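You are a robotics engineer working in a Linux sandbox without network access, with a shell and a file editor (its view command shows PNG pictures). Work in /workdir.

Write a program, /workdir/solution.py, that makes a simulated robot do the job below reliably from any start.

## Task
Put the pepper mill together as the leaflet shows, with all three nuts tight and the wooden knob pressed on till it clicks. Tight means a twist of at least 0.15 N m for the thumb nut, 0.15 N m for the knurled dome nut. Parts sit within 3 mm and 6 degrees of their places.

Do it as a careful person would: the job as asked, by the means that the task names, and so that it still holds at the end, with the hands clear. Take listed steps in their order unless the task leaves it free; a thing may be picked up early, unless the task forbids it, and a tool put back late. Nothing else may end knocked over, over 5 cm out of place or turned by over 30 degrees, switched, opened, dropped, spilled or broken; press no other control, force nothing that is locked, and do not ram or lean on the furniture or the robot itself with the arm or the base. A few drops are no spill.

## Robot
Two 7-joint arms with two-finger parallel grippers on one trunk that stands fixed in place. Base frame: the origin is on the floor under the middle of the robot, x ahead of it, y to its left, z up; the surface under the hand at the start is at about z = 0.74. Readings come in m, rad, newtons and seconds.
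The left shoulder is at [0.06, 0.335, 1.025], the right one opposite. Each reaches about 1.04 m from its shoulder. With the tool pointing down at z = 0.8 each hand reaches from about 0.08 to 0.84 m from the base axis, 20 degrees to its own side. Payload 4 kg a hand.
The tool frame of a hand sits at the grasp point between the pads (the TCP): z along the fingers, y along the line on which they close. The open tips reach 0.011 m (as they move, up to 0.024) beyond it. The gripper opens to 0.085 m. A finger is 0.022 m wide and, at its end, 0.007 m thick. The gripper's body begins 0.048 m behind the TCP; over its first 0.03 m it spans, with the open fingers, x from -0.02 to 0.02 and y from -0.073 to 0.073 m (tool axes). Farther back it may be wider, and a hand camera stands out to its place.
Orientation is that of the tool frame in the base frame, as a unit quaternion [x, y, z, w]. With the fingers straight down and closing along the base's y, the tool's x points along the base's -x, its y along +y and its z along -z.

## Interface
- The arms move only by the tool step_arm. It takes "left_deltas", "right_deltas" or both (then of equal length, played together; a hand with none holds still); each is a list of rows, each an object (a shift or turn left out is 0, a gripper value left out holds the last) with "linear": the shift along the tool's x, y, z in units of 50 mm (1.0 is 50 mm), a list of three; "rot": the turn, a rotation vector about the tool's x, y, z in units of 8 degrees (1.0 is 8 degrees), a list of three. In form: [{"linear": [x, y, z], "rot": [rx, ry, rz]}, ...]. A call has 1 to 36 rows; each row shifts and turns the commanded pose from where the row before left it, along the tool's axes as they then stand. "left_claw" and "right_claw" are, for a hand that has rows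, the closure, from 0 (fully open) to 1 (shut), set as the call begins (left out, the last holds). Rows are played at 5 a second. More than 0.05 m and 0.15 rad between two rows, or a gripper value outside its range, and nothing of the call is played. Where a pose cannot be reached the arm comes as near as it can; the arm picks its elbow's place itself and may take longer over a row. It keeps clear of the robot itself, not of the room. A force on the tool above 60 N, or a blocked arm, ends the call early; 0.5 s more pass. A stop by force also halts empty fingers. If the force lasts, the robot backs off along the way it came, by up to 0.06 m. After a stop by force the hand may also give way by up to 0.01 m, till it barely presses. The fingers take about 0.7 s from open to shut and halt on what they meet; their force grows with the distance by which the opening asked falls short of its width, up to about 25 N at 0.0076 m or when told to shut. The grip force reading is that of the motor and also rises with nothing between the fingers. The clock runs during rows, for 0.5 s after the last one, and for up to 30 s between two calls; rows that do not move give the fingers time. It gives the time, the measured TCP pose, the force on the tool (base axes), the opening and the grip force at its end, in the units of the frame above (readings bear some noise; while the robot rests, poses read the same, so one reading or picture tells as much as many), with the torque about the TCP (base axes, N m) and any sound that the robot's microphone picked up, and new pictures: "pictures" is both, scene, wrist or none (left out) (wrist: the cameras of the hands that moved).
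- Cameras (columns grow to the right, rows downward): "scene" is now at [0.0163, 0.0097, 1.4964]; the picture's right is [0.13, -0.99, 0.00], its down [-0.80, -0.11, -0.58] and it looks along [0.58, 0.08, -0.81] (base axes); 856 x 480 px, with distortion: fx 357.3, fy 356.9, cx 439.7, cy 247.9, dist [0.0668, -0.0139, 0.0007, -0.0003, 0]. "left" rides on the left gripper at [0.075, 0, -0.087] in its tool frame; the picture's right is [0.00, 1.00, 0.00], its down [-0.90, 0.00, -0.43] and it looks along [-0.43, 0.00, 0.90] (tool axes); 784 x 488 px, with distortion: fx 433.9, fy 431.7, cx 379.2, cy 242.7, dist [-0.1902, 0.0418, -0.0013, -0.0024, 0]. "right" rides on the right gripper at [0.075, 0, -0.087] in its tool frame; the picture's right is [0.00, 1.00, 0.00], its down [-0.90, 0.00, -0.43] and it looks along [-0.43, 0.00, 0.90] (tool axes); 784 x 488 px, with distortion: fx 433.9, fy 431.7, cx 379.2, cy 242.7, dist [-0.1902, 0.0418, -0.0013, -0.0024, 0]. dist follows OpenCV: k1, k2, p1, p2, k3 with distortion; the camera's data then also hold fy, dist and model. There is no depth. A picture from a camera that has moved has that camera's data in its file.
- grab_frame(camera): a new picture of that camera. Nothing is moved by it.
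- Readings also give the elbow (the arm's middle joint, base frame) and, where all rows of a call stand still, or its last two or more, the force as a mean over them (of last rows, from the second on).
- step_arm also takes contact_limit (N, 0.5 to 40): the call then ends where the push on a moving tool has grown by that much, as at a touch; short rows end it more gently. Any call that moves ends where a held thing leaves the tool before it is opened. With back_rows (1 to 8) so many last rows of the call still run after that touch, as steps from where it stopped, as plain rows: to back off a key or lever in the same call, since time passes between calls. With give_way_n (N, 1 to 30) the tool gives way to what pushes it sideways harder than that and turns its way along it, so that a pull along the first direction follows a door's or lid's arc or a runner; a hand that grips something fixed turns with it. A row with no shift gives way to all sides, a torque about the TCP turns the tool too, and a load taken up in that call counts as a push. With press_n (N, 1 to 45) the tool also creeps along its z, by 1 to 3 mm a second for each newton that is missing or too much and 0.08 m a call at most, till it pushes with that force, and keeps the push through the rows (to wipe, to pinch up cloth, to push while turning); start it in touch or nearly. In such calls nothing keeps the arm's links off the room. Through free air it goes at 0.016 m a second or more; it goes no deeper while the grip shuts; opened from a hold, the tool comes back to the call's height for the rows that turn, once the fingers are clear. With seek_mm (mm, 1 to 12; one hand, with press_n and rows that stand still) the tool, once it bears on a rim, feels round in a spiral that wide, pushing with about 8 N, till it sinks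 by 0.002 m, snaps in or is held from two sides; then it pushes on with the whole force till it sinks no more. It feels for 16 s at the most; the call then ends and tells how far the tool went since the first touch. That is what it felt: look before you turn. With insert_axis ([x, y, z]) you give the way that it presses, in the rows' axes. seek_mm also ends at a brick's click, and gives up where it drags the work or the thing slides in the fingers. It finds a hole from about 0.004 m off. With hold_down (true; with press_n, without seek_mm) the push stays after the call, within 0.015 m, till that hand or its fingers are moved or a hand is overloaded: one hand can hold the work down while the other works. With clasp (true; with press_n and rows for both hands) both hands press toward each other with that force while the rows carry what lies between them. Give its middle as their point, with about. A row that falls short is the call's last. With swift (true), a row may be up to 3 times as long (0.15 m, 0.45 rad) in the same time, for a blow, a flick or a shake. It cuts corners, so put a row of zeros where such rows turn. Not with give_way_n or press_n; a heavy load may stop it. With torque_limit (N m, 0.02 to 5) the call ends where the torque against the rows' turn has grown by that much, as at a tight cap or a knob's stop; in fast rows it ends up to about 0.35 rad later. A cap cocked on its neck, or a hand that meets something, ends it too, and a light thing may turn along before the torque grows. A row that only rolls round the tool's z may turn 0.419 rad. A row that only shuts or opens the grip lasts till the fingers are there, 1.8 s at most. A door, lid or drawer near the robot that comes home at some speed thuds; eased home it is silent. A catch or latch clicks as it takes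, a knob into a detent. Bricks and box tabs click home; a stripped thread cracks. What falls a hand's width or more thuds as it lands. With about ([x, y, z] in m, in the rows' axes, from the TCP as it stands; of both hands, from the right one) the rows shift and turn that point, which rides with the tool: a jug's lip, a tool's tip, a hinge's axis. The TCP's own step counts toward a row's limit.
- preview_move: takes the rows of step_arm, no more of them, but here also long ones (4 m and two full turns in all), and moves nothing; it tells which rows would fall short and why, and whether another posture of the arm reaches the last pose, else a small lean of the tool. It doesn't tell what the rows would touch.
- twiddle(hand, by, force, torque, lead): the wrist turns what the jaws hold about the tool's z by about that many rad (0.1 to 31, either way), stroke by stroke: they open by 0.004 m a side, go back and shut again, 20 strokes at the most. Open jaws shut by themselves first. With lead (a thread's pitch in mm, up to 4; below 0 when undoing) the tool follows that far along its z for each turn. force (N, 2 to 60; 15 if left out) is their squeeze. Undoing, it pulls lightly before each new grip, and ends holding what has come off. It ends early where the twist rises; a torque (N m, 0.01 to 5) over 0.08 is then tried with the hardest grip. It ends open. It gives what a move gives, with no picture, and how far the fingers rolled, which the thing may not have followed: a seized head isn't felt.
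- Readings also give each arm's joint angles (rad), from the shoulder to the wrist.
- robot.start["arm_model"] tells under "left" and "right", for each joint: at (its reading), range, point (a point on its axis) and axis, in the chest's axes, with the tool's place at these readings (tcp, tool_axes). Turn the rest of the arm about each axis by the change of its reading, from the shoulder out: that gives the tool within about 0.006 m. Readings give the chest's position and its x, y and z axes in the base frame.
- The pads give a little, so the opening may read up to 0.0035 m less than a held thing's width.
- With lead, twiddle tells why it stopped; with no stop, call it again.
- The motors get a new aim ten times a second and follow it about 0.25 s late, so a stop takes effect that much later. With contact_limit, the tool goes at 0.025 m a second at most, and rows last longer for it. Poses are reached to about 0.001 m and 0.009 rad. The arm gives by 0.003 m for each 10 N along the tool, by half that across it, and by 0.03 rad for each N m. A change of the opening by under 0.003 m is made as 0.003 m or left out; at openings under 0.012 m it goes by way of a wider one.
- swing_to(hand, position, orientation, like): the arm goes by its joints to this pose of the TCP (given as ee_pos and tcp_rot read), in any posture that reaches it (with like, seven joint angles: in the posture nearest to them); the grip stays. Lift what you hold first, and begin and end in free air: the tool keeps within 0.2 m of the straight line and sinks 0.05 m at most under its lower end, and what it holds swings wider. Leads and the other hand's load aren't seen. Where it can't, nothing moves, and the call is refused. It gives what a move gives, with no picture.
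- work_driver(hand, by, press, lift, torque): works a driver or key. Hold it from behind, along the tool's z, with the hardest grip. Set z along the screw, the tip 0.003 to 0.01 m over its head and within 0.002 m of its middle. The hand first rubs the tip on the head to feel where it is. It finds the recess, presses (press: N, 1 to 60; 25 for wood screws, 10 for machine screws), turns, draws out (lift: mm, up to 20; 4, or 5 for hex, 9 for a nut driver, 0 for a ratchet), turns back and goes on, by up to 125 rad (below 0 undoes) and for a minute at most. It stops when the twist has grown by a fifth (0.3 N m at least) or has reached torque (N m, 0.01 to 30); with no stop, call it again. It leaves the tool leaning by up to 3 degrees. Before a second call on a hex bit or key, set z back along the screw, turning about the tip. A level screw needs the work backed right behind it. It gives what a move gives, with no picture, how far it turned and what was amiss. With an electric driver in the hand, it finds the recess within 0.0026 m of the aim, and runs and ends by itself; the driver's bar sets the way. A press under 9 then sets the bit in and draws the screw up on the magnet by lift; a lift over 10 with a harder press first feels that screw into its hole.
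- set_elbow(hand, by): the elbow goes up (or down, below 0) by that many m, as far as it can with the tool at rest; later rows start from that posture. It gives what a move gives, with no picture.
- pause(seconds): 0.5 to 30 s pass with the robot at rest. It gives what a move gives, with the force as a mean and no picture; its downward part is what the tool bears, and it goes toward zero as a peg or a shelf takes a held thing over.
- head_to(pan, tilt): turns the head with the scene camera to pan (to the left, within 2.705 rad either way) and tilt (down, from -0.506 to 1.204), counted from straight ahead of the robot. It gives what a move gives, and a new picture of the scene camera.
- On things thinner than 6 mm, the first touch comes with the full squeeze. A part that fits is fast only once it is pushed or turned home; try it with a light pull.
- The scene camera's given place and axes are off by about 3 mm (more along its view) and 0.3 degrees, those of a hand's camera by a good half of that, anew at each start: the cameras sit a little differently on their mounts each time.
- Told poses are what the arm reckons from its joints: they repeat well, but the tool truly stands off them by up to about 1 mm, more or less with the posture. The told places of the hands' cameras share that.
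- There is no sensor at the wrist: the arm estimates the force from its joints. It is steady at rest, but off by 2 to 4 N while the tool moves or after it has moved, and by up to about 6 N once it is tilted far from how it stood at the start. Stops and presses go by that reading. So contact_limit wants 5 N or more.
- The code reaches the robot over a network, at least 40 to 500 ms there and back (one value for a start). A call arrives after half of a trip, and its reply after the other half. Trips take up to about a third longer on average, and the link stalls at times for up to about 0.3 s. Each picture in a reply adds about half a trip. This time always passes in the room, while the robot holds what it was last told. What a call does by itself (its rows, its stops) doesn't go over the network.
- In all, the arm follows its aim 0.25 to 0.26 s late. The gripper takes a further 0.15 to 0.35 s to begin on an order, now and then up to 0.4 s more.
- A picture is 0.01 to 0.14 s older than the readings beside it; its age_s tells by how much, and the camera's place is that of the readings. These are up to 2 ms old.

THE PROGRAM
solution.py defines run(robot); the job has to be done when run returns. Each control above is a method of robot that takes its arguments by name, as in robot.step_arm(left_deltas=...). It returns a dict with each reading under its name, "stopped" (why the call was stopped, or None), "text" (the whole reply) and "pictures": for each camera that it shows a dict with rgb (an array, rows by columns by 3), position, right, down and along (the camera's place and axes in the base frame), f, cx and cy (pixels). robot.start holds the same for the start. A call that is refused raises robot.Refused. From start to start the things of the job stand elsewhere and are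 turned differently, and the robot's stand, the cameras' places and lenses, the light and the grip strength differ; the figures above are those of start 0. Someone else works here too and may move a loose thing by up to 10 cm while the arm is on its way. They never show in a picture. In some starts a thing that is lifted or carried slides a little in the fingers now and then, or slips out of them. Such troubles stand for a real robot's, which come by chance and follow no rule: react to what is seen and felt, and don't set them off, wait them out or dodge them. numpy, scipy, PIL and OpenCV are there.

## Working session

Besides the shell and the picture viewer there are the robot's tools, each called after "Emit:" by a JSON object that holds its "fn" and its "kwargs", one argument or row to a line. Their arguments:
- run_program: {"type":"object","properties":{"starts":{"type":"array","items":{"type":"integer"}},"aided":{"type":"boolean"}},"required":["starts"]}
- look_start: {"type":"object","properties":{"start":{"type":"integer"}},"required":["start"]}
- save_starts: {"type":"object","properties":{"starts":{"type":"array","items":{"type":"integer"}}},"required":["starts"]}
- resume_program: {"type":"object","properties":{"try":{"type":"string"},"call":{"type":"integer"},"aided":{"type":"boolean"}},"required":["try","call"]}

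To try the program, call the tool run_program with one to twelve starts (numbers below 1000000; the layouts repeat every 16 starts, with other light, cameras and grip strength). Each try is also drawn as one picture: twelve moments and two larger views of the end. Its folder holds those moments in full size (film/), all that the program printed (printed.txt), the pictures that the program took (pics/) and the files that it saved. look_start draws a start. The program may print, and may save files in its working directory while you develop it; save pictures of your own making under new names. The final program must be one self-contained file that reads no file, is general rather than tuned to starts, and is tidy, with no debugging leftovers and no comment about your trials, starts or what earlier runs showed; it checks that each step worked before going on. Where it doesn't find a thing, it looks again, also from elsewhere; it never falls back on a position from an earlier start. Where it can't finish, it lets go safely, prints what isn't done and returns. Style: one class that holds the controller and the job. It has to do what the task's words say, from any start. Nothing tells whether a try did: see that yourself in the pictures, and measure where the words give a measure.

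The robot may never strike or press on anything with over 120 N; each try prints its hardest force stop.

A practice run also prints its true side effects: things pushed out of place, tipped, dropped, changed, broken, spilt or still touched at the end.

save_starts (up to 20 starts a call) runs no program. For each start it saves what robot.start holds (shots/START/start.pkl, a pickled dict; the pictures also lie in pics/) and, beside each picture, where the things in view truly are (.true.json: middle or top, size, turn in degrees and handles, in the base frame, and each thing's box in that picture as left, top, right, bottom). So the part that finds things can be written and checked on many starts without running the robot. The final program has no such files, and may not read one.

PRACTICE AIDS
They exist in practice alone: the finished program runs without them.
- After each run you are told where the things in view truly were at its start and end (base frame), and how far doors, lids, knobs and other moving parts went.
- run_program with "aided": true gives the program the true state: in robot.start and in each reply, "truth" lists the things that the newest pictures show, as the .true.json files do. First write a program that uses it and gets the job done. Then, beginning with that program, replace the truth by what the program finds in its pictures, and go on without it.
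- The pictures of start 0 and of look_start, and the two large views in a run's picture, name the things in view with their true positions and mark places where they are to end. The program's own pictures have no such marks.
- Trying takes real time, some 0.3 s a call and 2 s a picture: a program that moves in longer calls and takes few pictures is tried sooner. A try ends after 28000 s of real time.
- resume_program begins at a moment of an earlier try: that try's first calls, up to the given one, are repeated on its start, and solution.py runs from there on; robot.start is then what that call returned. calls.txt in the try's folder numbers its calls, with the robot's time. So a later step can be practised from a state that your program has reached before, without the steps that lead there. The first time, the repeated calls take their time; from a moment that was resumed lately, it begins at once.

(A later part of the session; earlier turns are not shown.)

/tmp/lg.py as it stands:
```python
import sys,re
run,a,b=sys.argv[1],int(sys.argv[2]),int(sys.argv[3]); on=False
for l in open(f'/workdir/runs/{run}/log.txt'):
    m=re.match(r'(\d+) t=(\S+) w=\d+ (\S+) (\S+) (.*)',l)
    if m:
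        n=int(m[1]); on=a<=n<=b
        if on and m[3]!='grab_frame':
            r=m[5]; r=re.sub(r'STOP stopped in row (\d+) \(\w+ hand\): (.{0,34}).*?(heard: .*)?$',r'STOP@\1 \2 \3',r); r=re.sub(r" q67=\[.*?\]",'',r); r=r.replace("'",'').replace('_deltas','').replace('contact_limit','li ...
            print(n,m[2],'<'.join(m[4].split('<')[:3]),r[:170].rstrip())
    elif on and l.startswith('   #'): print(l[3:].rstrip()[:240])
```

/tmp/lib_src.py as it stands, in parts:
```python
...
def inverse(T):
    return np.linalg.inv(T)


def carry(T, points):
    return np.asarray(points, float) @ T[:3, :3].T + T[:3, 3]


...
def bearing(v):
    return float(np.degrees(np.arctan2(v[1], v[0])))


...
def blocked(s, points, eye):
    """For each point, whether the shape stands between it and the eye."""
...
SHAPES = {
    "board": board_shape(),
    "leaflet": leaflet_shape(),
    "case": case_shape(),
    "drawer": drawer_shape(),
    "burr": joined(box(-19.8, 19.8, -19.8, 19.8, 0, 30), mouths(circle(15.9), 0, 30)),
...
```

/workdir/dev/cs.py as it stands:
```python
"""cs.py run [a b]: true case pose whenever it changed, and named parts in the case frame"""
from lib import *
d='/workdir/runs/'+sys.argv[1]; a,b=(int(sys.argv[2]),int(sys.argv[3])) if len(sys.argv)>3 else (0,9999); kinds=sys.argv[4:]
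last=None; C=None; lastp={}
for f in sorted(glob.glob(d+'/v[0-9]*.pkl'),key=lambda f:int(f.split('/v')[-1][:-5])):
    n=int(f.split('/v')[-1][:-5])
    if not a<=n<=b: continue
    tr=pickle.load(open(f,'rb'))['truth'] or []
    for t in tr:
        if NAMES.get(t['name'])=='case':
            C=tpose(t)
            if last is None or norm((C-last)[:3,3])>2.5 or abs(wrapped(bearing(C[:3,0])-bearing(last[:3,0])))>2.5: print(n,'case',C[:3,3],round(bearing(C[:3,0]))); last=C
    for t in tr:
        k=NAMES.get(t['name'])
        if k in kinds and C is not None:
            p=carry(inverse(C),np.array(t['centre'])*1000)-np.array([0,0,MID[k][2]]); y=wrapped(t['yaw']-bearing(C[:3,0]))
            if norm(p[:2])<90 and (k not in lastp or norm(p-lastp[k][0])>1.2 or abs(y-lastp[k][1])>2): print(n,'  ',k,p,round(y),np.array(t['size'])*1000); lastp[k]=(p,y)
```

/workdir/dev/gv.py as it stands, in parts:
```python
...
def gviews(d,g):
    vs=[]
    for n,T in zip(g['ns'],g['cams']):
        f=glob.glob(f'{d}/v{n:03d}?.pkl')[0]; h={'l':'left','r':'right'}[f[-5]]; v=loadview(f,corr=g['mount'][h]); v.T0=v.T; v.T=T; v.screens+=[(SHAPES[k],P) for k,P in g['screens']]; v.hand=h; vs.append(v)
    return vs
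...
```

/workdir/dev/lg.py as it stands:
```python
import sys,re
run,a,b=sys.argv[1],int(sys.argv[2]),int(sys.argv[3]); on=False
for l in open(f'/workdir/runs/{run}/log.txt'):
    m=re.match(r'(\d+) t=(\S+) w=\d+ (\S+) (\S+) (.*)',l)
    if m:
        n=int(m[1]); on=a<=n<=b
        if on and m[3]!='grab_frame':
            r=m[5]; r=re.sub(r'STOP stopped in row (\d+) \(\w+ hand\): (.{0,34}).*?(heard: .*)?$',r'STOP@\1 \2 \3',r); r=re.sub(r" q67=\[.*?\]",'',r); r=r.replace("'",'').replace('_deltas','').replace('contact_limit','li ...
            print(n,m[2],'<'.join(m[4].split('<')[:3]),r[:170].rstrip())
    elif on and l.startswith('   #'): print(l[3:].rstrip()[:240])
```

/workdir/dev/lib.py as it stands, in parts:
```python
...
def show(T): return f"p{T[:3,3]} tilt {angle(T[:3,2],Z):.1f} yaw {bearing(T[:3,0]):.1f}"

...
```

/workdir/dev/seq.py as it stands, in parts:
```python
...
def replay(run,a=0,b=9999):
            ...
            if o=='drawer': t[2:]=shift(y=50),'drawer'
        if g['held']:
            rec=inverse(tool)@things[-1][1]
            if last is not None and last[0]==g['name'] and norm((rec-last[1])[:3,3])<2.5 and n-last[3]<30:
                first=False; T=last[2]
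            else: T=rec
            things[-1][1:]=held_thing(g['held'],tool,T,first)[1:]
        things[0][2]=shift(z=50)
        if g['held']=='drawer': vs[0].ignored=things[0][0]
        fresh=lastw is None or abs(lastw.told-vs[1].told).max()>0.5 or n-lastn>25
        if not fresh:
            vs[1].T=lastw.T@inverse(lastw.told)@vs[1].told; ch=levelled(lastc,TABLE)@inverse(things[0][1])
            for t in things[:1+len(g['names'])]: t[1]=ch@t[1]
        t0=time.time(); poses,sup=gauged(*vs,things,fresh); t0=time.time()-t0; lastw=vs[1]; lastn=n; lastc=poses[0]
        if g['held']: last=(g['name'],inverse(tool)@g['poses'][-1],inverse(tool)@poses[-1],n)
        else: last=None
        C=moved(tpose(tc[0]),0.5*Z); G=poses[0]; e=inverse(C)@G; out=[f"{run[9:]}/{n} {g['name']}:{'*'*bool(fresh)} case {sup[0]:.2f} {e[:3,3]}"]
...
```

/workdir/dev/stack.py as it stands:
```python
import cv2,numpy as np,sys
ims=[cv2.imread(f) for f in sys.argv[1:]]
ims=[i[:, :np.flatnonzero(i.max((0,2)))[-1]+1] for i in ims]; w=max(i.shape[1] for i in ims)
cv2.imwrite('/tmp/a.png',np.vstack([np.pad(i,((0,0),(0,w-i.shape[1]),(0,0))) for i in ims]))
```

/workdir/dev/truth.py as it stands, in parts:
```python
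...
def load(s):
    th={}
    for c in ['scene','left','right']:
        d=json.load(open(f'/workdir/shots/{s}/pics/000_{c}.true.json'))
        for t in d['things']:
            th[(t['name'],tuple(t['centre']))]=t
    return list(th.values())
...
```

```bash
cd /workdir; sed -i "s/        if g\['held'\]=='drawer': vs\[0\].ignored=things\[0\]\[0\]/        if g['held']=='drawer' and os.environ.get('IGN','1')=='1': vs[0].ignored=things[0][0]/" dev/seq.py; R="014_start1:1-62 014_start2:1-62 014_start4:1-62 014_start5:1-90 014_start6:1-100 014_start7:1-90 014_start9:1-62 014_start10:1-62 014_start11:1-105 014_start13:1-62 014_start15:1-95"; echo "$R" > /tmp/R; export OMP_NUM_THREADS=1 OPENBLAS_NUM_THREADS=1; for i in 1 0; do IGN=$i ONLY=drawer V=1 dev/py seq.py $R > /tmp/o$i.txt; tail -2 /tmp/o$i.txt; done; paste <(grep "^6/\|^15/\|^5/" /tmp/o1.txt | sort -s -t/ -k1,1n | sed 's/drawer://; s/| drawerH//' | cut -c1-75) <(grep "^6/\|^15/\|^5/" /tmp/o0.txt | sort -s -t/ -k1,1n | sed 's/.*case//; s/| drawerH//'| cut -c1-60) | awk 'NR%2==0' | head -20
```

```text
drawerH  n 84 mean[ 0.5 -0.2 -0.6 -0.1] rms[1.5 1.2 1.3 0.6] max[3.5 5.8 4.2 0.9] sup 0.60/0.47
drawer   n 11 mean[ 0.2 -0.2  0.5  0.4] rms[0.8 0.7 2.2 1.9] max[1.8 1.5 5.7 4.3] sup 0.64/0.57
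drawerH  n 84 mean[ 0.4 -0.2 -0.8  0.1] rms[0.9 0.7 1.  0.7] max[2.4 2.2 2.6 2.1] sup 0.62/0.52
drawer   n 11 mean[ 0.2 -0.2  0.4  0.4] rms[0.8 0.7 2.2 1.9] max[1.8 1.5 5.7 4.3] sup 0.64/0.57
5/55  case 0.71 [-1.  -1.6  0.4]  0.58 err[ 1.3 -0.2 -1.9] tilt 0.1/0 1.7s	 0.71 [ 0.5 -1.1 -0.7]  0.66 err[-0.2 -0.8 -0.4] tilt 0.3/0 
5/65  case 0.71 [-1.1 -1.3  0.4]  0.65 err[ 2.3 -1.4 -1.2] tilt 0.2/1 1.3s	 0.70 [ 0.7 -1.7 -0.5]  0.70 err[ 0.2 -0.9 -0.6] tilt 0.3/1 
5/75  case 0.69 [-2.3 -0.3  0. ]  0.62 err[ 2.9 -1.1 -0.4] tilt 0.8/0 1.4s	 0.68 [ 0.4 -1.  -0.3]  0.68 err[ 0.3 -0.6 -0. ] tilt 0.8/0 
5/85  case 0.71 [-2.4 -0.2 -0.2]  0.60 err[ 3.5 -2.6 -1.5] tilt 0.5/1 1.1s	 0.68 [ 0.2 -0.7 -1.2]  0.71 err[ 0.7 -2.2 -0.6] tilt 0.4/1 
6/35 * case 0.71 [-1.7 -1.  -0.4]  0.60 err[2.5 5.8 0.9] tilt 0.8/0 3.1s	 0.70 [ 0.1 -0.6  0.3]  0.65 err[ 1.3  0.4 -1.5] tilt 0.7/0 
6/43  case 0.71 [-1.1 -0.8 -0.5]  0.59 err[ 2.3 -1.   1.1] tilt 0.4/1 1.7s	 0.71 [ 0.5 -2.2  1.6]  0.58 err[ 0.9  0.2 -1.7] tilt 0.4/1 
6/53  case 0.73 [-0.6 -0.4 -0.6]  0.58 err[ 1.8 -1.1  1.8] tilt 0.4/1 1.5s	 0.70 [ 0.8 -1.7  1.7]  0.60 err[ 0.4  0.4 -0.9] tilt 0.7/1 
6/63  case 0.70 [-1.3 -1.1 -0.6]  0.57 err[ 2.5 -0.3  1.5] tilt 0.9/1 1.3s	 0.70 [ 0.1 -1.8  1.9]  0.60 err[ 1.2  0.2 -1.7] tilt 0.6/1 
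6/73  case 0.68 [-0.  -1.2  0.9]  0.61 err[ 0.7 -0.4 -1.1] tilt 0.5/1 1.7s	 0.68 [-0.  -1.7  1.4]  0.60 err[ 0.6 -0.  -1.8] tilt 0.4/1 
6/83  case 0.68 [ 1.1 -0.9  1.7]  0.61 err[-0.3 -0.5 -1.4] tilt 0.3/1 1.7s	 0.67 [ 0.7 -1.9  1.3]  0.58 err[ 0.1  0.6 -1.4] tilt 0.1/1 
6/93  case 0.73 [ 0.4 -1.   2.1]  0.59 err[ 0.2 -0.3 -1.8] tilt 0.2/1 1.4s	 0.71 [-0.1 -1.5  1.2]  0.57 err[ 1.   0.2 -1.9] tilt 0.1/1 
15/35 * case 0.74 [ 0.2 -0.2 -0.1]  0.59 err[-2.8 -0.4 -3.6] tilt 0.7/0 2.5	 0.72 [-2.2 -1.1  0.5]  0.66 err[-0.2  0.5 -0.6] tilt 0.2/0 
15/43  case 0.74 [ 0.6 -0.5 -0.5]  0.52 err[-3.2 -0.1  0.3] tilt 0.6/0 0.9s	 0.74 [-1.4 -0.4  0.5]  0.61 err[-1.1 -0.4 -0.5] tilt 0.6/0 
15/53  case 0.75 [ 0.4 -0.1 -0.9]  0.47 err[-2.5 -0.2  0.1] tilt 0.2/0 0.9s	 0.74 [-1.7 -0.   0.5]  0.61 err[-0.2 -0.7 -0.7] tilt 0.9/0 
15/63  case 0.72 [ 1.2 -1.3 -1. ]  0.52 err[-2.8  0.7 -4.2] tilt 0.1/1 1.2s	 0.72 [-1.8 -0.8  0.5]  0.59 err[-0.1 -0.2 -1.7] tilt 0.3/1 
15/73  case 0.75 [ 1.8 -1.9 -0.5]  0.57 err[ 1.7  0.9 -0. ] tilt 0.2/0 1.7s	 0.74 [-1.7 -0.5  0.6]  0.65 err[ 0.1 -0.3 -1.2] tilt 0.4/0 
15/83  case 0.73 [ 1.3 -2.  -0.5]  0.53 err[2.3 2.  0.8] tilt 0.1/0 1.6s	 0.73 [-1.9 -0.3  0. ]  0.59 err[ 0.4  0.3 -0.5] tilt 0.4/0 
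15/93  case 0.72 [ 1.6 -2.5 -0.4]  0.55 err[1.  1.8 1.1] tilt 0.2/0 1.1s	 0.72 [-1.8 -0.6  0.1]  0.59 err[ 0.3 -0.  -0.5] tilt 0.4/0 
```

```bash
cd /workdir; python3 dev/lg.py 014_start6 679 704 | grep -v "travel" | sed 's/steer<lower<//; s/lim: 6.0//' | cut -c1-215; dev/py cs.py 014_start6 600 730 crank shaft collar bush | cut -c1-80
```

```text
679 1636.4 fit<assemble<persist {right: 2} r:[638.0, -84.1, 937.5] F[0.5, 1.1, -2.3] g22.0/38.9
# TROUBLE crank the crank caught on its way down
# CHECKPOINT trouble 679 cpu 278
680 1638.1 notice_loss<recover<persist {seconds: 1}
# watch left [240  20  62] 0.68 [0.6 0.6]
# gauge crank case 0.62 d[ 0.4  0.  -0. ] 0.2 | shaft 0.44 [-0.  0. 50.] lean[-6.7  6.5] y-0.8 | HELD 0.57 [  0.3   0.  170.9] lean[-0.3 -2.5] y0.0 d[0.2 0.4 1.2]
686 1653.1 pass_ledge {right: 4, } r:[646.3, -94.0, 931.7] F[0.2, 0.9, -1.0] g22.0/38.5
# gauge crank case 0.67 d[-0.2  0.3  0. ] -0.1 | shaft 0.38 [ 0. -0. 50.] lean[-1.  11.3] y-1.5 | HELD 0.56 [ 12.5  12.6 165. ] lean[-0.7  0.4] y-1.0 d[ 0.1  0.2 -0.4]
689 1656.5 pass_ledge {right: 5, } r:[633.2, -99.6, 930.3] F[1.1, 1.9, 0.1] g22.0/38.7
690 1657.4 pass_ledge {right: 1, } r:[633.3, -99.6, 927.7] F[1.0, 1.3, 0.3] g22.0/38.8
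691 1659.5 pass_ledge {right: 7, } r:[633.6, -99.6, 920.1] F[0.6, -1.0, 0.6] g22.0/38.2
# ledge crank 158.80 try 0 [ 21.3   2.1 153.3] [21.3  1.9]
692 1660.5 pass_ledge {right: 2, } r:[633.7, -96.9, 916.1] F[0.1, -0.6, -0.2] g22.0/38.3
693 1662.5 pass_ledge {right: 7, } r:[633.9, -98.1, 908.9] F[0.2, 1.2, 0.3] g22.0/39.1
# ledge crank 147.40 try 0 [ 19.5   2.  142.2] [19.1  1.7]
694 1664.2 fit {right: 5, } r:[634.0, -98.2, 906.0] F[-1.3, -0.7, 3.1] g22.0/38.7
# gauge crank case 0.64 d[-0.3  0.1 -0.6] -0.1 | shaft 0.32 [ 0.  0. 50.] lean[-1.1 13.2] y-1.7 | HELD 0.49 [ 19.4   1.9 139. ] lean[0.  0.5] y-1.1 d[-0.4  0.4  0.8]
697 1667.8 fit {right: 2, } r:[634.1, -98.1, 905.9] F[-1.9, -1.0, 6.0] g22.0/38.2
# gauge crank case 0.62 d[-0.1  0.  -0.6] -0.0 | shaft 0.29 [ 0.   0.  50.1] lean[-1.1 12.9] y-1.9 | HELD 0.53 [ 19.4   1.5 139.2] lean[0.2 0.5] y-0.6 d[ 0.1  0.9 -0.2]
700 1671.5 fit {right: 1, } r:[634.1, -98.0, 905.8] F[-0.4, -0.7, 6.8] g22.0/39.0
# gauge crank case 0.62 d[ 0.2  0.1 -0.7] 0.1 | shaft 0.32 [ 0.   0.  50.1] lean[-1.  13.2] y-2.1 | HELD 0.52 [ 19.4   1.4 139.3] lean[0.9 0.6] y-0.6 d[ 0.2  0.9 -0.2]
703 1676.3 fit<assemble<persist {right: 6} r:[633.6, -98.2, 934.8] F[-0.4, 0.2, -1.3] g22.0/38.9
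# TROUBLE crank the crank did not come down to its seat
# CHECKPOINT trouble 703 cpu 289
704 1677.9 notice_loss<recover<persist {seconds: 1}
601 case [638.15 -74.79 739.5 ] -104
601    shaft [ 0.97  1.12 51.  ] 101 [ 10.  10. 109.]
601    bush [  0.97   1.12 115.  ] -92 [23. 22. 17.]
601    collar [  1.94   1.36 132.5 ] -90 [34. 32.  8.]
609    crank [ 39.05   1.34 172.5 ] 1 [97. 22. 26.]
612    crank [ 41.23   0.85 164.5 ] 0 [97. 22. 26.]
618    crank [ 42.69   3.28 164.5 ] 0 [97. 22. 26.]
628    collar [ -0.     0.88 132.5 ] -92 [34. 32.  8.]
629    crank [ 41.71   3.03 165.5 ] 0 [97. 22. 26.]
656    crank [ 40.02   1.58 165.5 ] -1 [97. 22. 26.]
670    crank [ 41.71   3.03 165.5 ] -1 [97. 22. 26.]
684    crank [ 38.32   0.13 172.5 ] 1 [97. 22. 26.]
687    crank [ 50.69  12.49 164.5 ] 0 [97. 22. 26.]
695    crank [ 57.72   0.84 138.5 ] -1 [97. 22. 26.]
701    crank [ 57.48   1.81 137.5 ] -1 [97. 22. 26.]
708    crank [ 38.32   0.13 171.5 ] 0 [97. 22. 26.]
711    crank [ 60.64   9.81 165.5 ] -2 [97. 22. 26.]
719    crank [ 64.75  -2.56 137.5 ] -3 [97. 22. 26.]
```

```bash
cd /workdir; python3 dev/lg.py 014_start11 530 617 | grep "#" | grep "ledge\|gauge\|plan" | sed 's/gauge crank case/G/; s/ledge crank/L/' | cut -c1-190 | awk 'NR<14 || /L/' | head -44; dev/py cs.py 014_start11 530 700 crank shaft | cut -c1-80 | head -12
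```

```text
# gauge collar case 0.69 d[ 0.1 -0.1  0.2] 0.0 | collar 0.72 [  0.8  -0.3 132. ] lean[-0.1  0.8] y0.1
# plan crank right 0.94 [ 686.2 -307.5  781.6] lean 0 yaw 90 grip [ 4.   0.  25.3] goal [608.9 -46.9 905.3] lean 0 yaw 75
# G 0.66 d[-0.2 -0.1 -0.1] 0.1 | shaft 0.57 [-0.  -0.  49.8] lean[-1.4  2.7] y-0.3 | HELD 0.60 [  3.    0.9 173.3] lean[-0.2  1.9] y-0.3 d[ 0.7 -1.8 -0.4]
# G 0.68 d[-0.1  0.  -0. ] -0.1 | shaft 0.58 [-0.  -0.  49.8] lean[-1.   2.1] y-0.3 | HELD 0.58 [  5.1   2.7 165.7] lean[-0.2 -0.1] y0.1 d[ 0.4 -1.6 -0.5]
# L 158.80 try 0 [  3.2   1.4 160.2] [4.  1.8]
# G 0.67 d[0.4 0.2 0.1] 0.0 | shaft 0.55 [-0.  0. 50.] lean[-1.2  2.1] y-0.3 | HELD 0.58 [  4.7   2.2 164.7] lean[-0.2  0.4] y0.0 d[-0.1 -1.7 -0.1]
# L 158.80 try 1 [  3.5   3.3 160.2] [4.  2.4]
# L 158.80 try 2 [  4.6   2.5 160. ] [4.  2.4]
# G 0.68 d[-0.5 -0.2 -0.1] -0.0 | shaft 0.52 [ 0.   0.  50.1] lean[-1.8  2.3] y-0.3 | HELD 0.58 [  3.8   2.2 165. ] lean[-0.1  0.1] y-0.6 d[ 0.1 -1.6  0.3]
# L 158.80 try 3 [  3.1   4.1 160.2] [4.3 3.4]
# L 158.80 try 4 [  4.4   4.6 160.2] [4.3 3.4]
# L 158.80 try 5 [  4.2   3.3 160.1] [4.3 3.4]
# G 0.68 d[ 0.1  0.1 -0.1] 0.0 | shaft 0.50 [ 0. -0. 50.] lean[-1.6  2.3] y-0.4 | HELD 0.57 [  3.8   3.9 164.4] lean[-0.   0.1] y-0.3 d[-0.5 -1.2  0.3]
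# L 158.80 try 6 [  3.2   4.8 159.9] [4.5 3. ]
# L 158.80 try 7 [  4.6   2.  159.8] [4.5 3. ]
# L 158.80 try 8 [  6.1   3.7 159.6] [4.5 3. ]
# G 0.68 d[0.2 0.1 0. ] 0.0 | shaft 0.56 [ 0.  0. 50.] lean[-1.6  2.5] y-0.4 | HELD 0.56 [  2.9   2.  164.9] lean[ 0.2 -0.1] y-0.4 d[ 0.3 -2.   0.1]
# L 158.80 try 9 [  2.3   1.7 159.6] [4.7 3.1]
# L 158.80 try 10 [  5.1   5.1 159.4] [4.7 3.1]
# L 158.80 try 11 [  4.2   2.2 159.5] [4.7 3.1]
# G 0.68 d[-0.3 -0.2  0.2] -0.0 | shaft 0.55 [-0.  -0.  49.8] lean[-1.5  1.9] y-0.4 | HELD 0.58 [  3.8   3.7 165.7] lean[-0.  -0.4] y-0.3 d[-0.1 -1.5 -0.3]
# L 158.80 try 12 [  2.1   4.  159.7] [3.6 2.9]
# L 158.80 try 13 [  5.2   2.  159.5] [3.6 2.9]
530 case [608.17 -43.71 739.5 ] -105
530    shaft [ 0.33 -0.09 51.  ] 3 [ 10.  10. 109.]
546    crank [ 40.33   1.31 172.5 ] 1 [97. 22. 26.]
549    crank [ 42.97   3.05 165.5 ] 1 [97. 22. 26.]
555    crank [ 42.    2.8 164.5] 1 [97. 22. 26.]
565    crank [ 41.29   1.57 164.5 ] 0 [97. 22. 26.]
566    crank [ 41.04   2.54 165.5 ] 0 [97. 22. 26.]
579    crank [ 41.74   3.76 164.5 ] 0 [97. 22. 26.]
593    crank [ 40.07   2.28 165.5 ] 0 [97. 22. 26.]
607    crank [ 41.74   3.76 166.5 ] 0 [97. 22. 26.]
621    crank [ 37.69  -0.43 173.5 ] 1 [97. 22. 26.]
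624    crank [ 42.    2.8 164.5] 1 [97. 22. 26.]
```

```bash
cd /workdir; ZOOM=0,0,150,38 SIZE=330 COLS=4 dev/py gv.py 014_start11 547 550 566 580; cp /tmp/a.png /tmp/b.png; ZOOM=0,0,150,38 SIZE=330 COLS=4 dev/py gv.py 014_start6 610 685; python3 dev/stack.py /tmp/b.png /tmp/a.png; python3 dev/lg.py 014_start6 605 616 | grep "#" | cut -c1-200; python3 dev/lg.py 014_start7 478 590 | grep "#" | grep "ledge\|TROUB" | awk 'NR%3==1' | cut -c1-100
```

```text
# gripped crank 22.00 [-5.3 -0.  26.8] [-4.   0.  25.3]
# watch left [240  20  62] 0.65 [0.6 0.6]
# gauge crank case 0.56 d[-0.4  0.1  0.1] 0.0 | shaft 0.00 [ 0. -0. 50.] lean[-0.4  1.3] y-0.3 | HELD 0.60 [  0.3   0.1 173. ] lean[-0.1 -0. ] y1.1 d[0.2 1.3 0.2]
# gauge crank case 0.61 d[ 0.3 -0.  -0.1] -0.1 | shaft 0.00 [-0.  -0.  49.9] lean[-1.5  2.7] y-0.3 | HELD 0.51 [  3.7   0.7 166.3] lean[-0.3  2.4] y-0.2 d[ 1.2  1.2 -0.9]
# ledge crank 158.80 try 0 [  4.6   2.9 160.2] [5.2 2.9]
# ledge crank 158.80 try 0 [  4.   -3.5 159.7] [ 4.8 -4. ]
# ledge crank 158.80 try 3 [  3.1  -3.2 159.5] [ 4.5 -4.1]
# ledge crank 158.80 try 6 [  3.7  -1.7 159.3] [ 4.8 -3.8]
# ledge crank 158.80 try 9 [  2.6  -4.2 159.3] [ 4.6 -3.7]
# ledge crank 158.80 try 12 [  3.3  -2.3 159.7] [ 4.7 -3.5]
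# ledge crank 158.80 try 0 [  1.8  -0.8 153.7] [ 2.2 -0.8]
```

View /tmp/a.png

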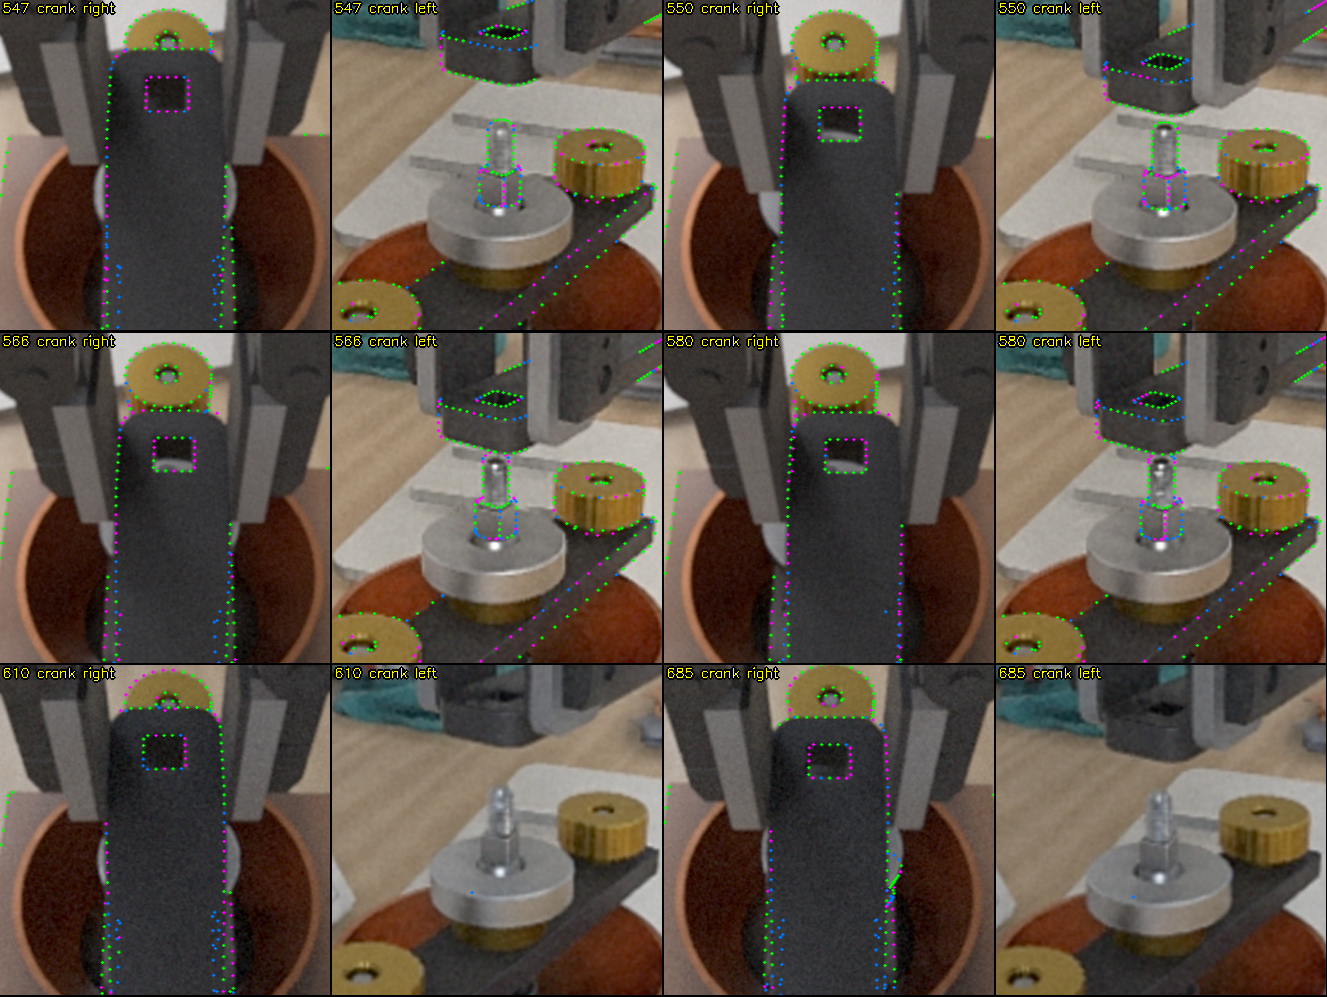

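```bash
cd /workdir; cat > /tmp/t.py <<'E'
from gv import *
d='/workdir/runs/014_start6'; g=pickle.load(open(d+'/g610.pkl','rb')); v=gviews(d,g)[1]
p=carry(g['poses'][0],np.array([[0,0,155.],[0,0,100]])); print('eye',v.T[:3,3])
for (s,T),n in zip(v.screens,['gl','gr']+[k for k,_ in g['screens']]): print(n,show(T),blocked(s,carry(inverse(T),p),carry(inverse(T),v.T[:3,3])))
for f in sorted(glob.glob('/workdir/runs/014_*')):
    ck=pickle.load(open(sorted(glob.glob(f+'/ck_*.pkl'))[-1],'rb')); fx=dict(ck['fixtures'])
    tl=[t for x in sorted(glob.glob(f+'/v0[01]*.pkl')) for t in pickle.load(open(x,'rb'))['truth'] or [] if 'leaflet' in t['name']]
    print(f[-2:],carry(fx['leaflet'],SHAPES['leaflet'].middle).round(),round(bearing(fx['leaflet'][:3,0])),tl[0]['centre'] if tl else None,tl[0]['yaw'] if tl else None)
E
dev/py /tmp/t.py; cat runs/014_*/log.txt | grep "# ledge" | awk '{n=$3; for(i=4;i<=NF;i++){ if($i=="try"){l=$(i-1); t=$(i+1)} }; k=n" "l; if(t==0) a[k]++; else b[k]++} END{for(k in a) print k, "first", a[k], "extra", b[k]+0}' | sort
```

```text
eye [562.68 129.2  990.32]
gl p[603.   20.5 960.6] tilt 143.9 yaw 109.9 [ True  True]
gr p[638.1 -79.5 940. ] tilt 178.7 yaw -103.5 [False False]
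leaflet p[805.88 -56.51 738.6 ] tilt 0.0 yaw -95.0 [False False]
holder p[709.07 170.43 748.  ] tilt 0.0 yaw -82.4 [False False]
t1 [826. -76. 874.] -87 [0.848, -0.076, 0.873] -87.0
10 [863. 107. 874.] -89 [0.885, 0.107, 0.873] -89.0
11 [857. -17. 873.] -91 [0.88, -0.017, 0.873] -91.0
13 [810.  14. 874.] -85 [0.832, 0.016, 0.873] -85.0
15 [860.  73. 872.] -93 [0.882, 0.072, 0.873] -93.0
t2 [834.  -1. 871.] -94 [0.856, 0.008, 0.873] -94.0
t3 [801.  32. 874.] -89 [0.824, 0.033, 0.873] -89.0
t4 [825.  76. 874.] -93 [0.847, 0.076, 0.873] -93.0
t5 [867.  28. 873.] -85 [0.889, 0.029, 0.873] -85.0
t6 [880. -63. 867.] -95 [0.899, -0.065, 0.873] -95.0
t7 [837.  28. 864.] -92 [0.854, 0.033, 0.873] -92.0
t9 [876.  31. 872.] -83 [0.896, 0.033, 0.873] -83.0
bridge 134.80 first 5 extra 0
bridge 158.80 first 5 extra 0
bush 123.00 first 4 extra 13
bush 139.50 first 4 extra 0
bush 147.40 first 4 extra 0
bush 158.80 first 4 extra 0
collar 139.50 first 3 extra 2
collar 147.40 first 3 extra 3
collar 158.80 first 3 extra 0
cone 139.50 first 5 extra 0
cone 147.40 first 5 extra 0
cone 158.80 first 5 extra 0
cone 88.00 first 5 extra 0
crank 147.40 first 8 extra 0
crank 158.80 first 16 extra 104
dome 158.80 first 1 extra 0
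hopper 88.00 first 5 extra 0
left 134.80 first 5 extra 1
outer 75.00 first 9 extra 0
right 134.80 first 4 extra 0
shaft 64.00 first 6 extra 0
```

```bash
cd /workdir; python3 dev/lg.py 014_start11 106 129 | grep -v "travel" | sed 's/steer<lower<//; s/lim: 6.0//' | cut -c1-175 | tail -19; dev/py cs.py 014_start11 100 130 burr | cut -c1-80;  python3 dev/lg.py 014_start6 508 532 | grep -v "travel" | sed 's/steer<lower<//; s/lim: 6.0//' | cut -c1-195 | tail -12; dev/py cs.py 014_start6 490 535 bush | cut -c1-80
```

```text
# watch right [240  20  62] 0.30 [0.6 0.6]
# gauge outer burr case 0.73 d[-1.5 -1.4 -0.3] -0.2 | HELD 0.65 [ -1.1   0.4 151.5] lean[-0.4  1.2] y-0.2 d[ 0.7 -1.5 -1.7]
112 262.7 pass_ledge {left: 15, } l:[611.2, -33.9, 860.4] F[-0.6, 1.1, -2.7] g40.0/39.8
# gauge outer burr case 0.66 d[ 1.   0.  -0.6] -0.0 | HELD 0.60 [ 0.6 -0.4 81.8] lean[ 0.3 -0.5] y0.8 d[-1.  -1.4  1. ]
115 265.7 pass_ledge {left: 1, } l:[612.0, -32.9, 858.5] F[-0.7, 0.7, -1.9] g40.0/39.4
116 266.6 pass_ledge {left: 1, } l:[611.8, -34.2, 855.8] F[-1.3, 0.3, -2.6] g40.0/39.4
117 268.7 pass_ledge {left: 7, } l:[611.7, -33.8, 847.6] F[-0.3, -0.3, -3.1] g40.0/39.2
# ledge outer burr 75.00 try 0 [ 0.1 -0.  68.9] [0. 0.]
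118 269.9 fit {left: 3, } l:[611.6, -33.8, 840.9] F[-0.8, 0.0, -1.3] g40.0/39.5
119 271.9 fit {left: 7, } l:[611.9, -33.9, 840.4] F[-0.6, -0.4, 0.8] g40.0/39.6 STOP@7 the force on the tool changed by a
# gauge outer burr case 0.63 d[ 0.2  0.3 -0.8] 0.1 | HELD 0.63 [ 0.7 -0.1 61.1] lean[-0.2 -0.9] y-0.4 d[ 0.2 -1.4  0.8]
122 275.6 fit {left: 6, } l:[611.9, -33.9, 840.4] F[-0.6, -0.6, 1.0] g40.0/39.4 STOP@6 the force on the tool changed by a
# gauge outer burr case 0.63 d[ 0.   0.  -0.8] -0.0 | HELD 0.63 [ 0.7 -0.1 61. ] lean[-0.2 -0.9] y-0.4 d[-0.  -1.4  0. ]
125 279.5 fit {left: 6, } l:[611.9, -33.8, 840.4] F[-0.7, -0.7, 0.9] g40.0/39.5 STOP@6 the force on the tool changed by a
# gauge outer burr case 0.63 d[ 0.   0.  -0.8] 0.0 | HELD 0.63 [ 0.6 -0.2 61.1] lean[-0.3 -0.9] y-0.4 d[-0.  -1.4 -0. ]
128 285.6 fit<assemble<persist {left: 15} l:[611.5, -34.3, 928.1] F[-0.9, -0.2, -2.7] g40.0/39.4
# TROUBLE outer burr the outer burr did not come down to its seat
# CHECKPOINT trouble 128 cpu 121
129 287.3 notice_loss<recover<persist {seconds: 1}
102 case [610.17 -39.71 739.5 ] -105
110    burr [  0.07   0.88 151.5 ] 90 [40. 40. 30.]
113    burr [ 0.59 -1.05 82.5 ] 91 [40. 40. 30.]
120    burr [ 0.33 -0.09 61.5 ] 90 [40. 40. 30.]
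520 1401.0 fit {right: 6, } r:[637.9, -79.9, 893.2] F[0.5, 0.0, 0.6] g22.9/39.2 STOP@6 the force on the tool changed by a
# gauge bush case 0.63 d[0.  0.4 0.4] -0.1 | shaft 0.58 [-0.  0. 50.] lean[-0.1 -0.5] y-0.3 | HELD 0.70 [ -2.5   0.4 120.3] lean[0.3 0.3] y-179.6 d[-0.   0.8 -0.2]
523 1403.5 fit {right: 1, } r:[637.3, -79.5, 893.1] F[1.5, 0.4, 1.5] g22.9/39.0
524 1405.1 fit {right: 7, } r:[637.3, -79.6, 893.1] F[1.2, 0.2, 0.5] g22.9/38.7 STOP@5 the force on the tool changed by a
# gauge bush case 0.62 d[ 0.  -0.3  0.3] 0.0 | shaft 0.58 [-0. -0. 50.] lean[ 0.2 -0.6] y-0.3 | HELD 0.72 [ -2.2  -0.3 120.4] lean[ 0.4 -0.5] y-179.7 d[ 0.2  1.2 -0.2]
527 1407.8 fit {right: 1, } r:[637.4, -79.5, 893.1] F[0.6, -0.2, 1.8] g22.9/38.3
528 1409.4 fit {right: 7, } r:[637.4, -79.5, 893.1] F[0.7, 0.1, 0.8] g22.9/38.2 STOP@5 the force on the tool changed by a
# gauge bush case 0.61 d[0.  0.1 0.3] -0.0 | shaft 0.59 [-0.  0. 50.] lean[ 0.1 -0.6] y-0.3 | HELD 0.72 [ -2.1  -0.3 120.5] lean[ 0.2 -0.8] y-179.6 d[ 0.1  1.1 -0.2]
531 1413.7 fit<assemble<persist {right: 9} r:[636.9, -80.6, 946.0] F[1.1, 0.7, -1.3] g22.9/38.2
# TROUBLE bush the bush did not come down to its seat
# CHECKPOINT trouble 531 cpu 244
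532 1415.3 notice_loss<recover<persist {seconds: 1}
500 case [638.15 -74.79 739.5 ] -104
500    bush [  2.18   0.39 131.  ] -92 [23. 22. 17.]
514    bush [  0.48  -1.06 131.  ] -92 [23. 22. 17.]
521    bush [  0.97   1.12 123.  ] -92 [23. 22. 17.]
525    bush [  0.24  -0.09 123.  ] -92 [23. 22. 17.]
535    bush [  1.45  -0.82 175.  ] -92 [23. 22. 17.]
```

```bash
cd /workdir; sed -n 1,93p src/b_parts.py; grep -n "def blocked" -A32 src/a_geometry.py; grep -n "def pointing_down" -A8 src/a_geometry.py
```

```text
# ---------------------------------------------------------------- the gripper

def tip_reach(gap):
    """How far the finger tips stand beyond the TCP at this opening."""
    return np.sqrt(57.15 ** 2 - (gap / 2 - 4.9) ** 2) - 32.0


def link(a, b, half_width, half_thickness):
    """A bar between two (y, z) points of the tool frame."""
    run = np.subtract(b, a)
    bar = block(-half_width, half_width, -half_thickness, norm(run) + half_thickness,
                -half_thickness, half_thickness, 5.0)
    return posed(bar, shift(0, *a) @ turn(X * bearing(run)))


@lru_cache(maxsize=None)
def gripper_at(gap):
    half, tip = gap / 2, tip_reach(gap)
    finger = joined(block(-11, 11, half, half + 7.6, tip - 38, tip),
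                    block(-11, 11, half + 7.6, half + 14, tip - 38, tip - 5.5, 4.0),
                    block(-15, 15, half, half + 18, tip - 57, tip - 35, 5.0),
                    block(-14, 14, half + 18, half + 33, tip - 57, tip - 42, 5.0),
                    link((half + 8, tip - 61), (13, -82), 19.5, 7.5),
                    link((half + 26, tip - 50), (62, -68 - gap / 5), 13.5, 7.5))
    return joined(finger, posed(finger, turn(Z * 180)),
                  block(-15, 15, -42, 42, -100, -48, 6.0), block(-39, 39, -39, 39, -330, -100, 12.0),
                  block(-56, -30, -18, 18, -121, -81, 7.0), block(60, 98, -20, 20, -118, -92, 7.0),
                  block(35, 86, -49, 49, -169, -142, 9.0), block(82, 98, -20, 20, -92, -90, 7.0))


def gripper(gap):
    return gripper_at(round(float(gap) * 2) / 2)


def thinned(points, sizes):
    """One point of each voxel: the one that sticks out most, forward and sideways."""
    order = np.argsort(-points[:, 2] - np.hypot(*points.T[:2]))
    voxels = np.floor(points / np.reshape(sizes, (-1, 1)))[order]
    return points[order[np.unique(voxels, axis=0, return_index=True)[1]]]


@lru_cache(maxsize=None)
def gripper_points(gap):
    """Points of the gripper, each with the headroom that it should keep: the tips need the least."""
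    points = gripper(gap).skin[:, 0]
    behind = tip_reach(gap) - points[:, 2]
    points = np.r_[thinned(points[behind < 20], 4), thinned(points[behind >= 20], 9)]
    return np.c_[points, np.minimum(8, 0.6 + 0.2 * (tip_reach(gap) - points[:, 2]))]


def pad_edges(gap):
    """The lines of the finger pads that the hand's own camera sees sharply."""
    half, tip = gap / 2, tip_reach(gap)
    runs = [((11, half + 1.6, tip - 35), (11, half + 1.6, tip - 6), 1.5),
            ((11, half + 6.7, tip - 33), (11, half + 6.7, tip - 6), 1.5),
            ((11, half + 2.5, tip - 3.2), (11, half + 6, tip - 3.2), 0.45),
            ((-10.7, half, tip - 35), (-10.7, half, tip - 5), 1.5),
            ((-7, half, tip), (7, half, tip), 1.2)]
    return shape([line(np.multiply(a, (1, side, 1)), np.multiply(b, (1, side, 1)), unit(X - Z), unit(Z - X), pitch)
                  for a, b, pitch in runs for side in (1, -1)])


# ---------------------------------------------------------------- the arms

HANDS = ("left", "right")
SIDE = {"left": 1, "right": -1}
OTHER = {"left": "right", "right": "left"}
CAMERA, SIGHT, SIGHT_ANGLE = np.array([75.0, 0, -87]), unit([-0.43, 0, 0.903]), 25.5
UPPER_ARM, FOREARM, WRIST_TO_TCP = 421.0, 314.4, 309.5


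def posture(hand, shoulder, poses):
    """With the elbow up: the wrist's distance from the shoulder, its bend and its roll (0 to 360)."""
    poses = np.asarray(poses)
    arm = poses[..., :3, 3] - WRIST_TO_TCP * poses[..., :3, 2] - shoulder
    stretch, way = np.linalg.norm(arm, axis=-1, keepdims=True), unit(arm)
    along = np.clip((stretch ** 2 + UPPER_ARM ** 2 - FOREARM ** 2) / (2 * stretch), 0, UPPER_ARM)
    elbow = along * way + np.sqrt(UPPER_ARM ** 2 - along ** 2) * unit(Z - way[..., 2:] * way)
    x, y, z = np.einsum("...i,...ij->j...", unit(arm - elbow), poses[..., :3, :3])
    return stretch[..., 0], np.degrees(np.arccos(np.clip(z, -1, 1))), -SIDE[hand] * np.degrees(np.arctan2(y, -x)) % 360


def eye_pose(target, distance, yaw, tilt):
    """The tool's pose at which its camera looks at the target toward yaw, tilt degrees off straight down."""
    R = pointing_down(yaw, tilt - SIGHT_ANGLE)
    return placed(R, target - carry(R, CAMERA + distance * SIGHT))


def lean_and_yaw(T):
    """A tool's orientation as a lean (rotation vector) from pointing down at some yaw."""
    lean = swing(-Z, T[:3, 2])
    return turn_vector(lean), bearing(-(inverse(lean) @ T)[:3, 0])

234:def blocked(s, points, eye):
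235-    """For each point, whether the shape stands between it and the eye."""
236-    rays = eye - points
237-    hit = np.zeros(len(points), bool)
238-    with np.errstate(all="ignore"):
239-        if len(s.bands):
240-            cx, cy, r0, z0, r1, z1 = s.bands.T
241-            slope = (r1 - r0) / (z1 - z0)
242-            px, py, pz = points[:, :1] - cx, points[:, 1:2] - cy, points[:, 2:]
243-            dx, dy, dz = rays[:, :1], rays[:, 1:2], rays[:, 2:]
244-            r, dr = r0 + slope * (pz - z0), slope * dz
245-            a, b, c = dx * dx + dy * dy - dr * dr, px * dx + py * dy - r * dr, px * px + py * py - r * r
246-            root = np.sqrt(b * b - a * c)
247-            for t in ((-b - root) / a, (-b + root) / a):
248-                z = pz + t * dz
249-                hit |= ((t > 0) & (t < 1) & ((z - z0) * (z - z1) <= 0)).any(1)
250-        if len(s.hulls):
251-            planes = s.hulls.reshape(-1, 4)
252-            rate = (rays @ planes[:, :3].T).reshape(-1, len(s.hulls), 6) + 1e-9
253-            t = (planes[:, 3] - points @ planes[:, :3].T).reshape(rate.shape) / rate
254-            enter, leave = np.where(rate < 0, t, 0).max(2), np.where(rate > 0, t, 1).min(2)
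255-            hit |= (np.maximum(enter, 0) < np.minimum(leave, 1)).any(1)
256-    return hit
257-
258-
97:def pointing_down(yaw, pitch=0.0):
98-    """A tool whose camera faces the bearing yaw, its fingers raised that way by pitch."""
99-    return turn(Z * yaw) @ turn(-Y * pitch) @ np.diag([-1.0, 1.0, -1.0, 1.0])
100-
101-
102-# ---------------------------------------------------------------- shapes
103-
104-def shape(edges=(), skin=(), bands=(), hulls=()):
105-    """Edge samples (place, direction, both faces' normals), skin samples (place, normal)
```

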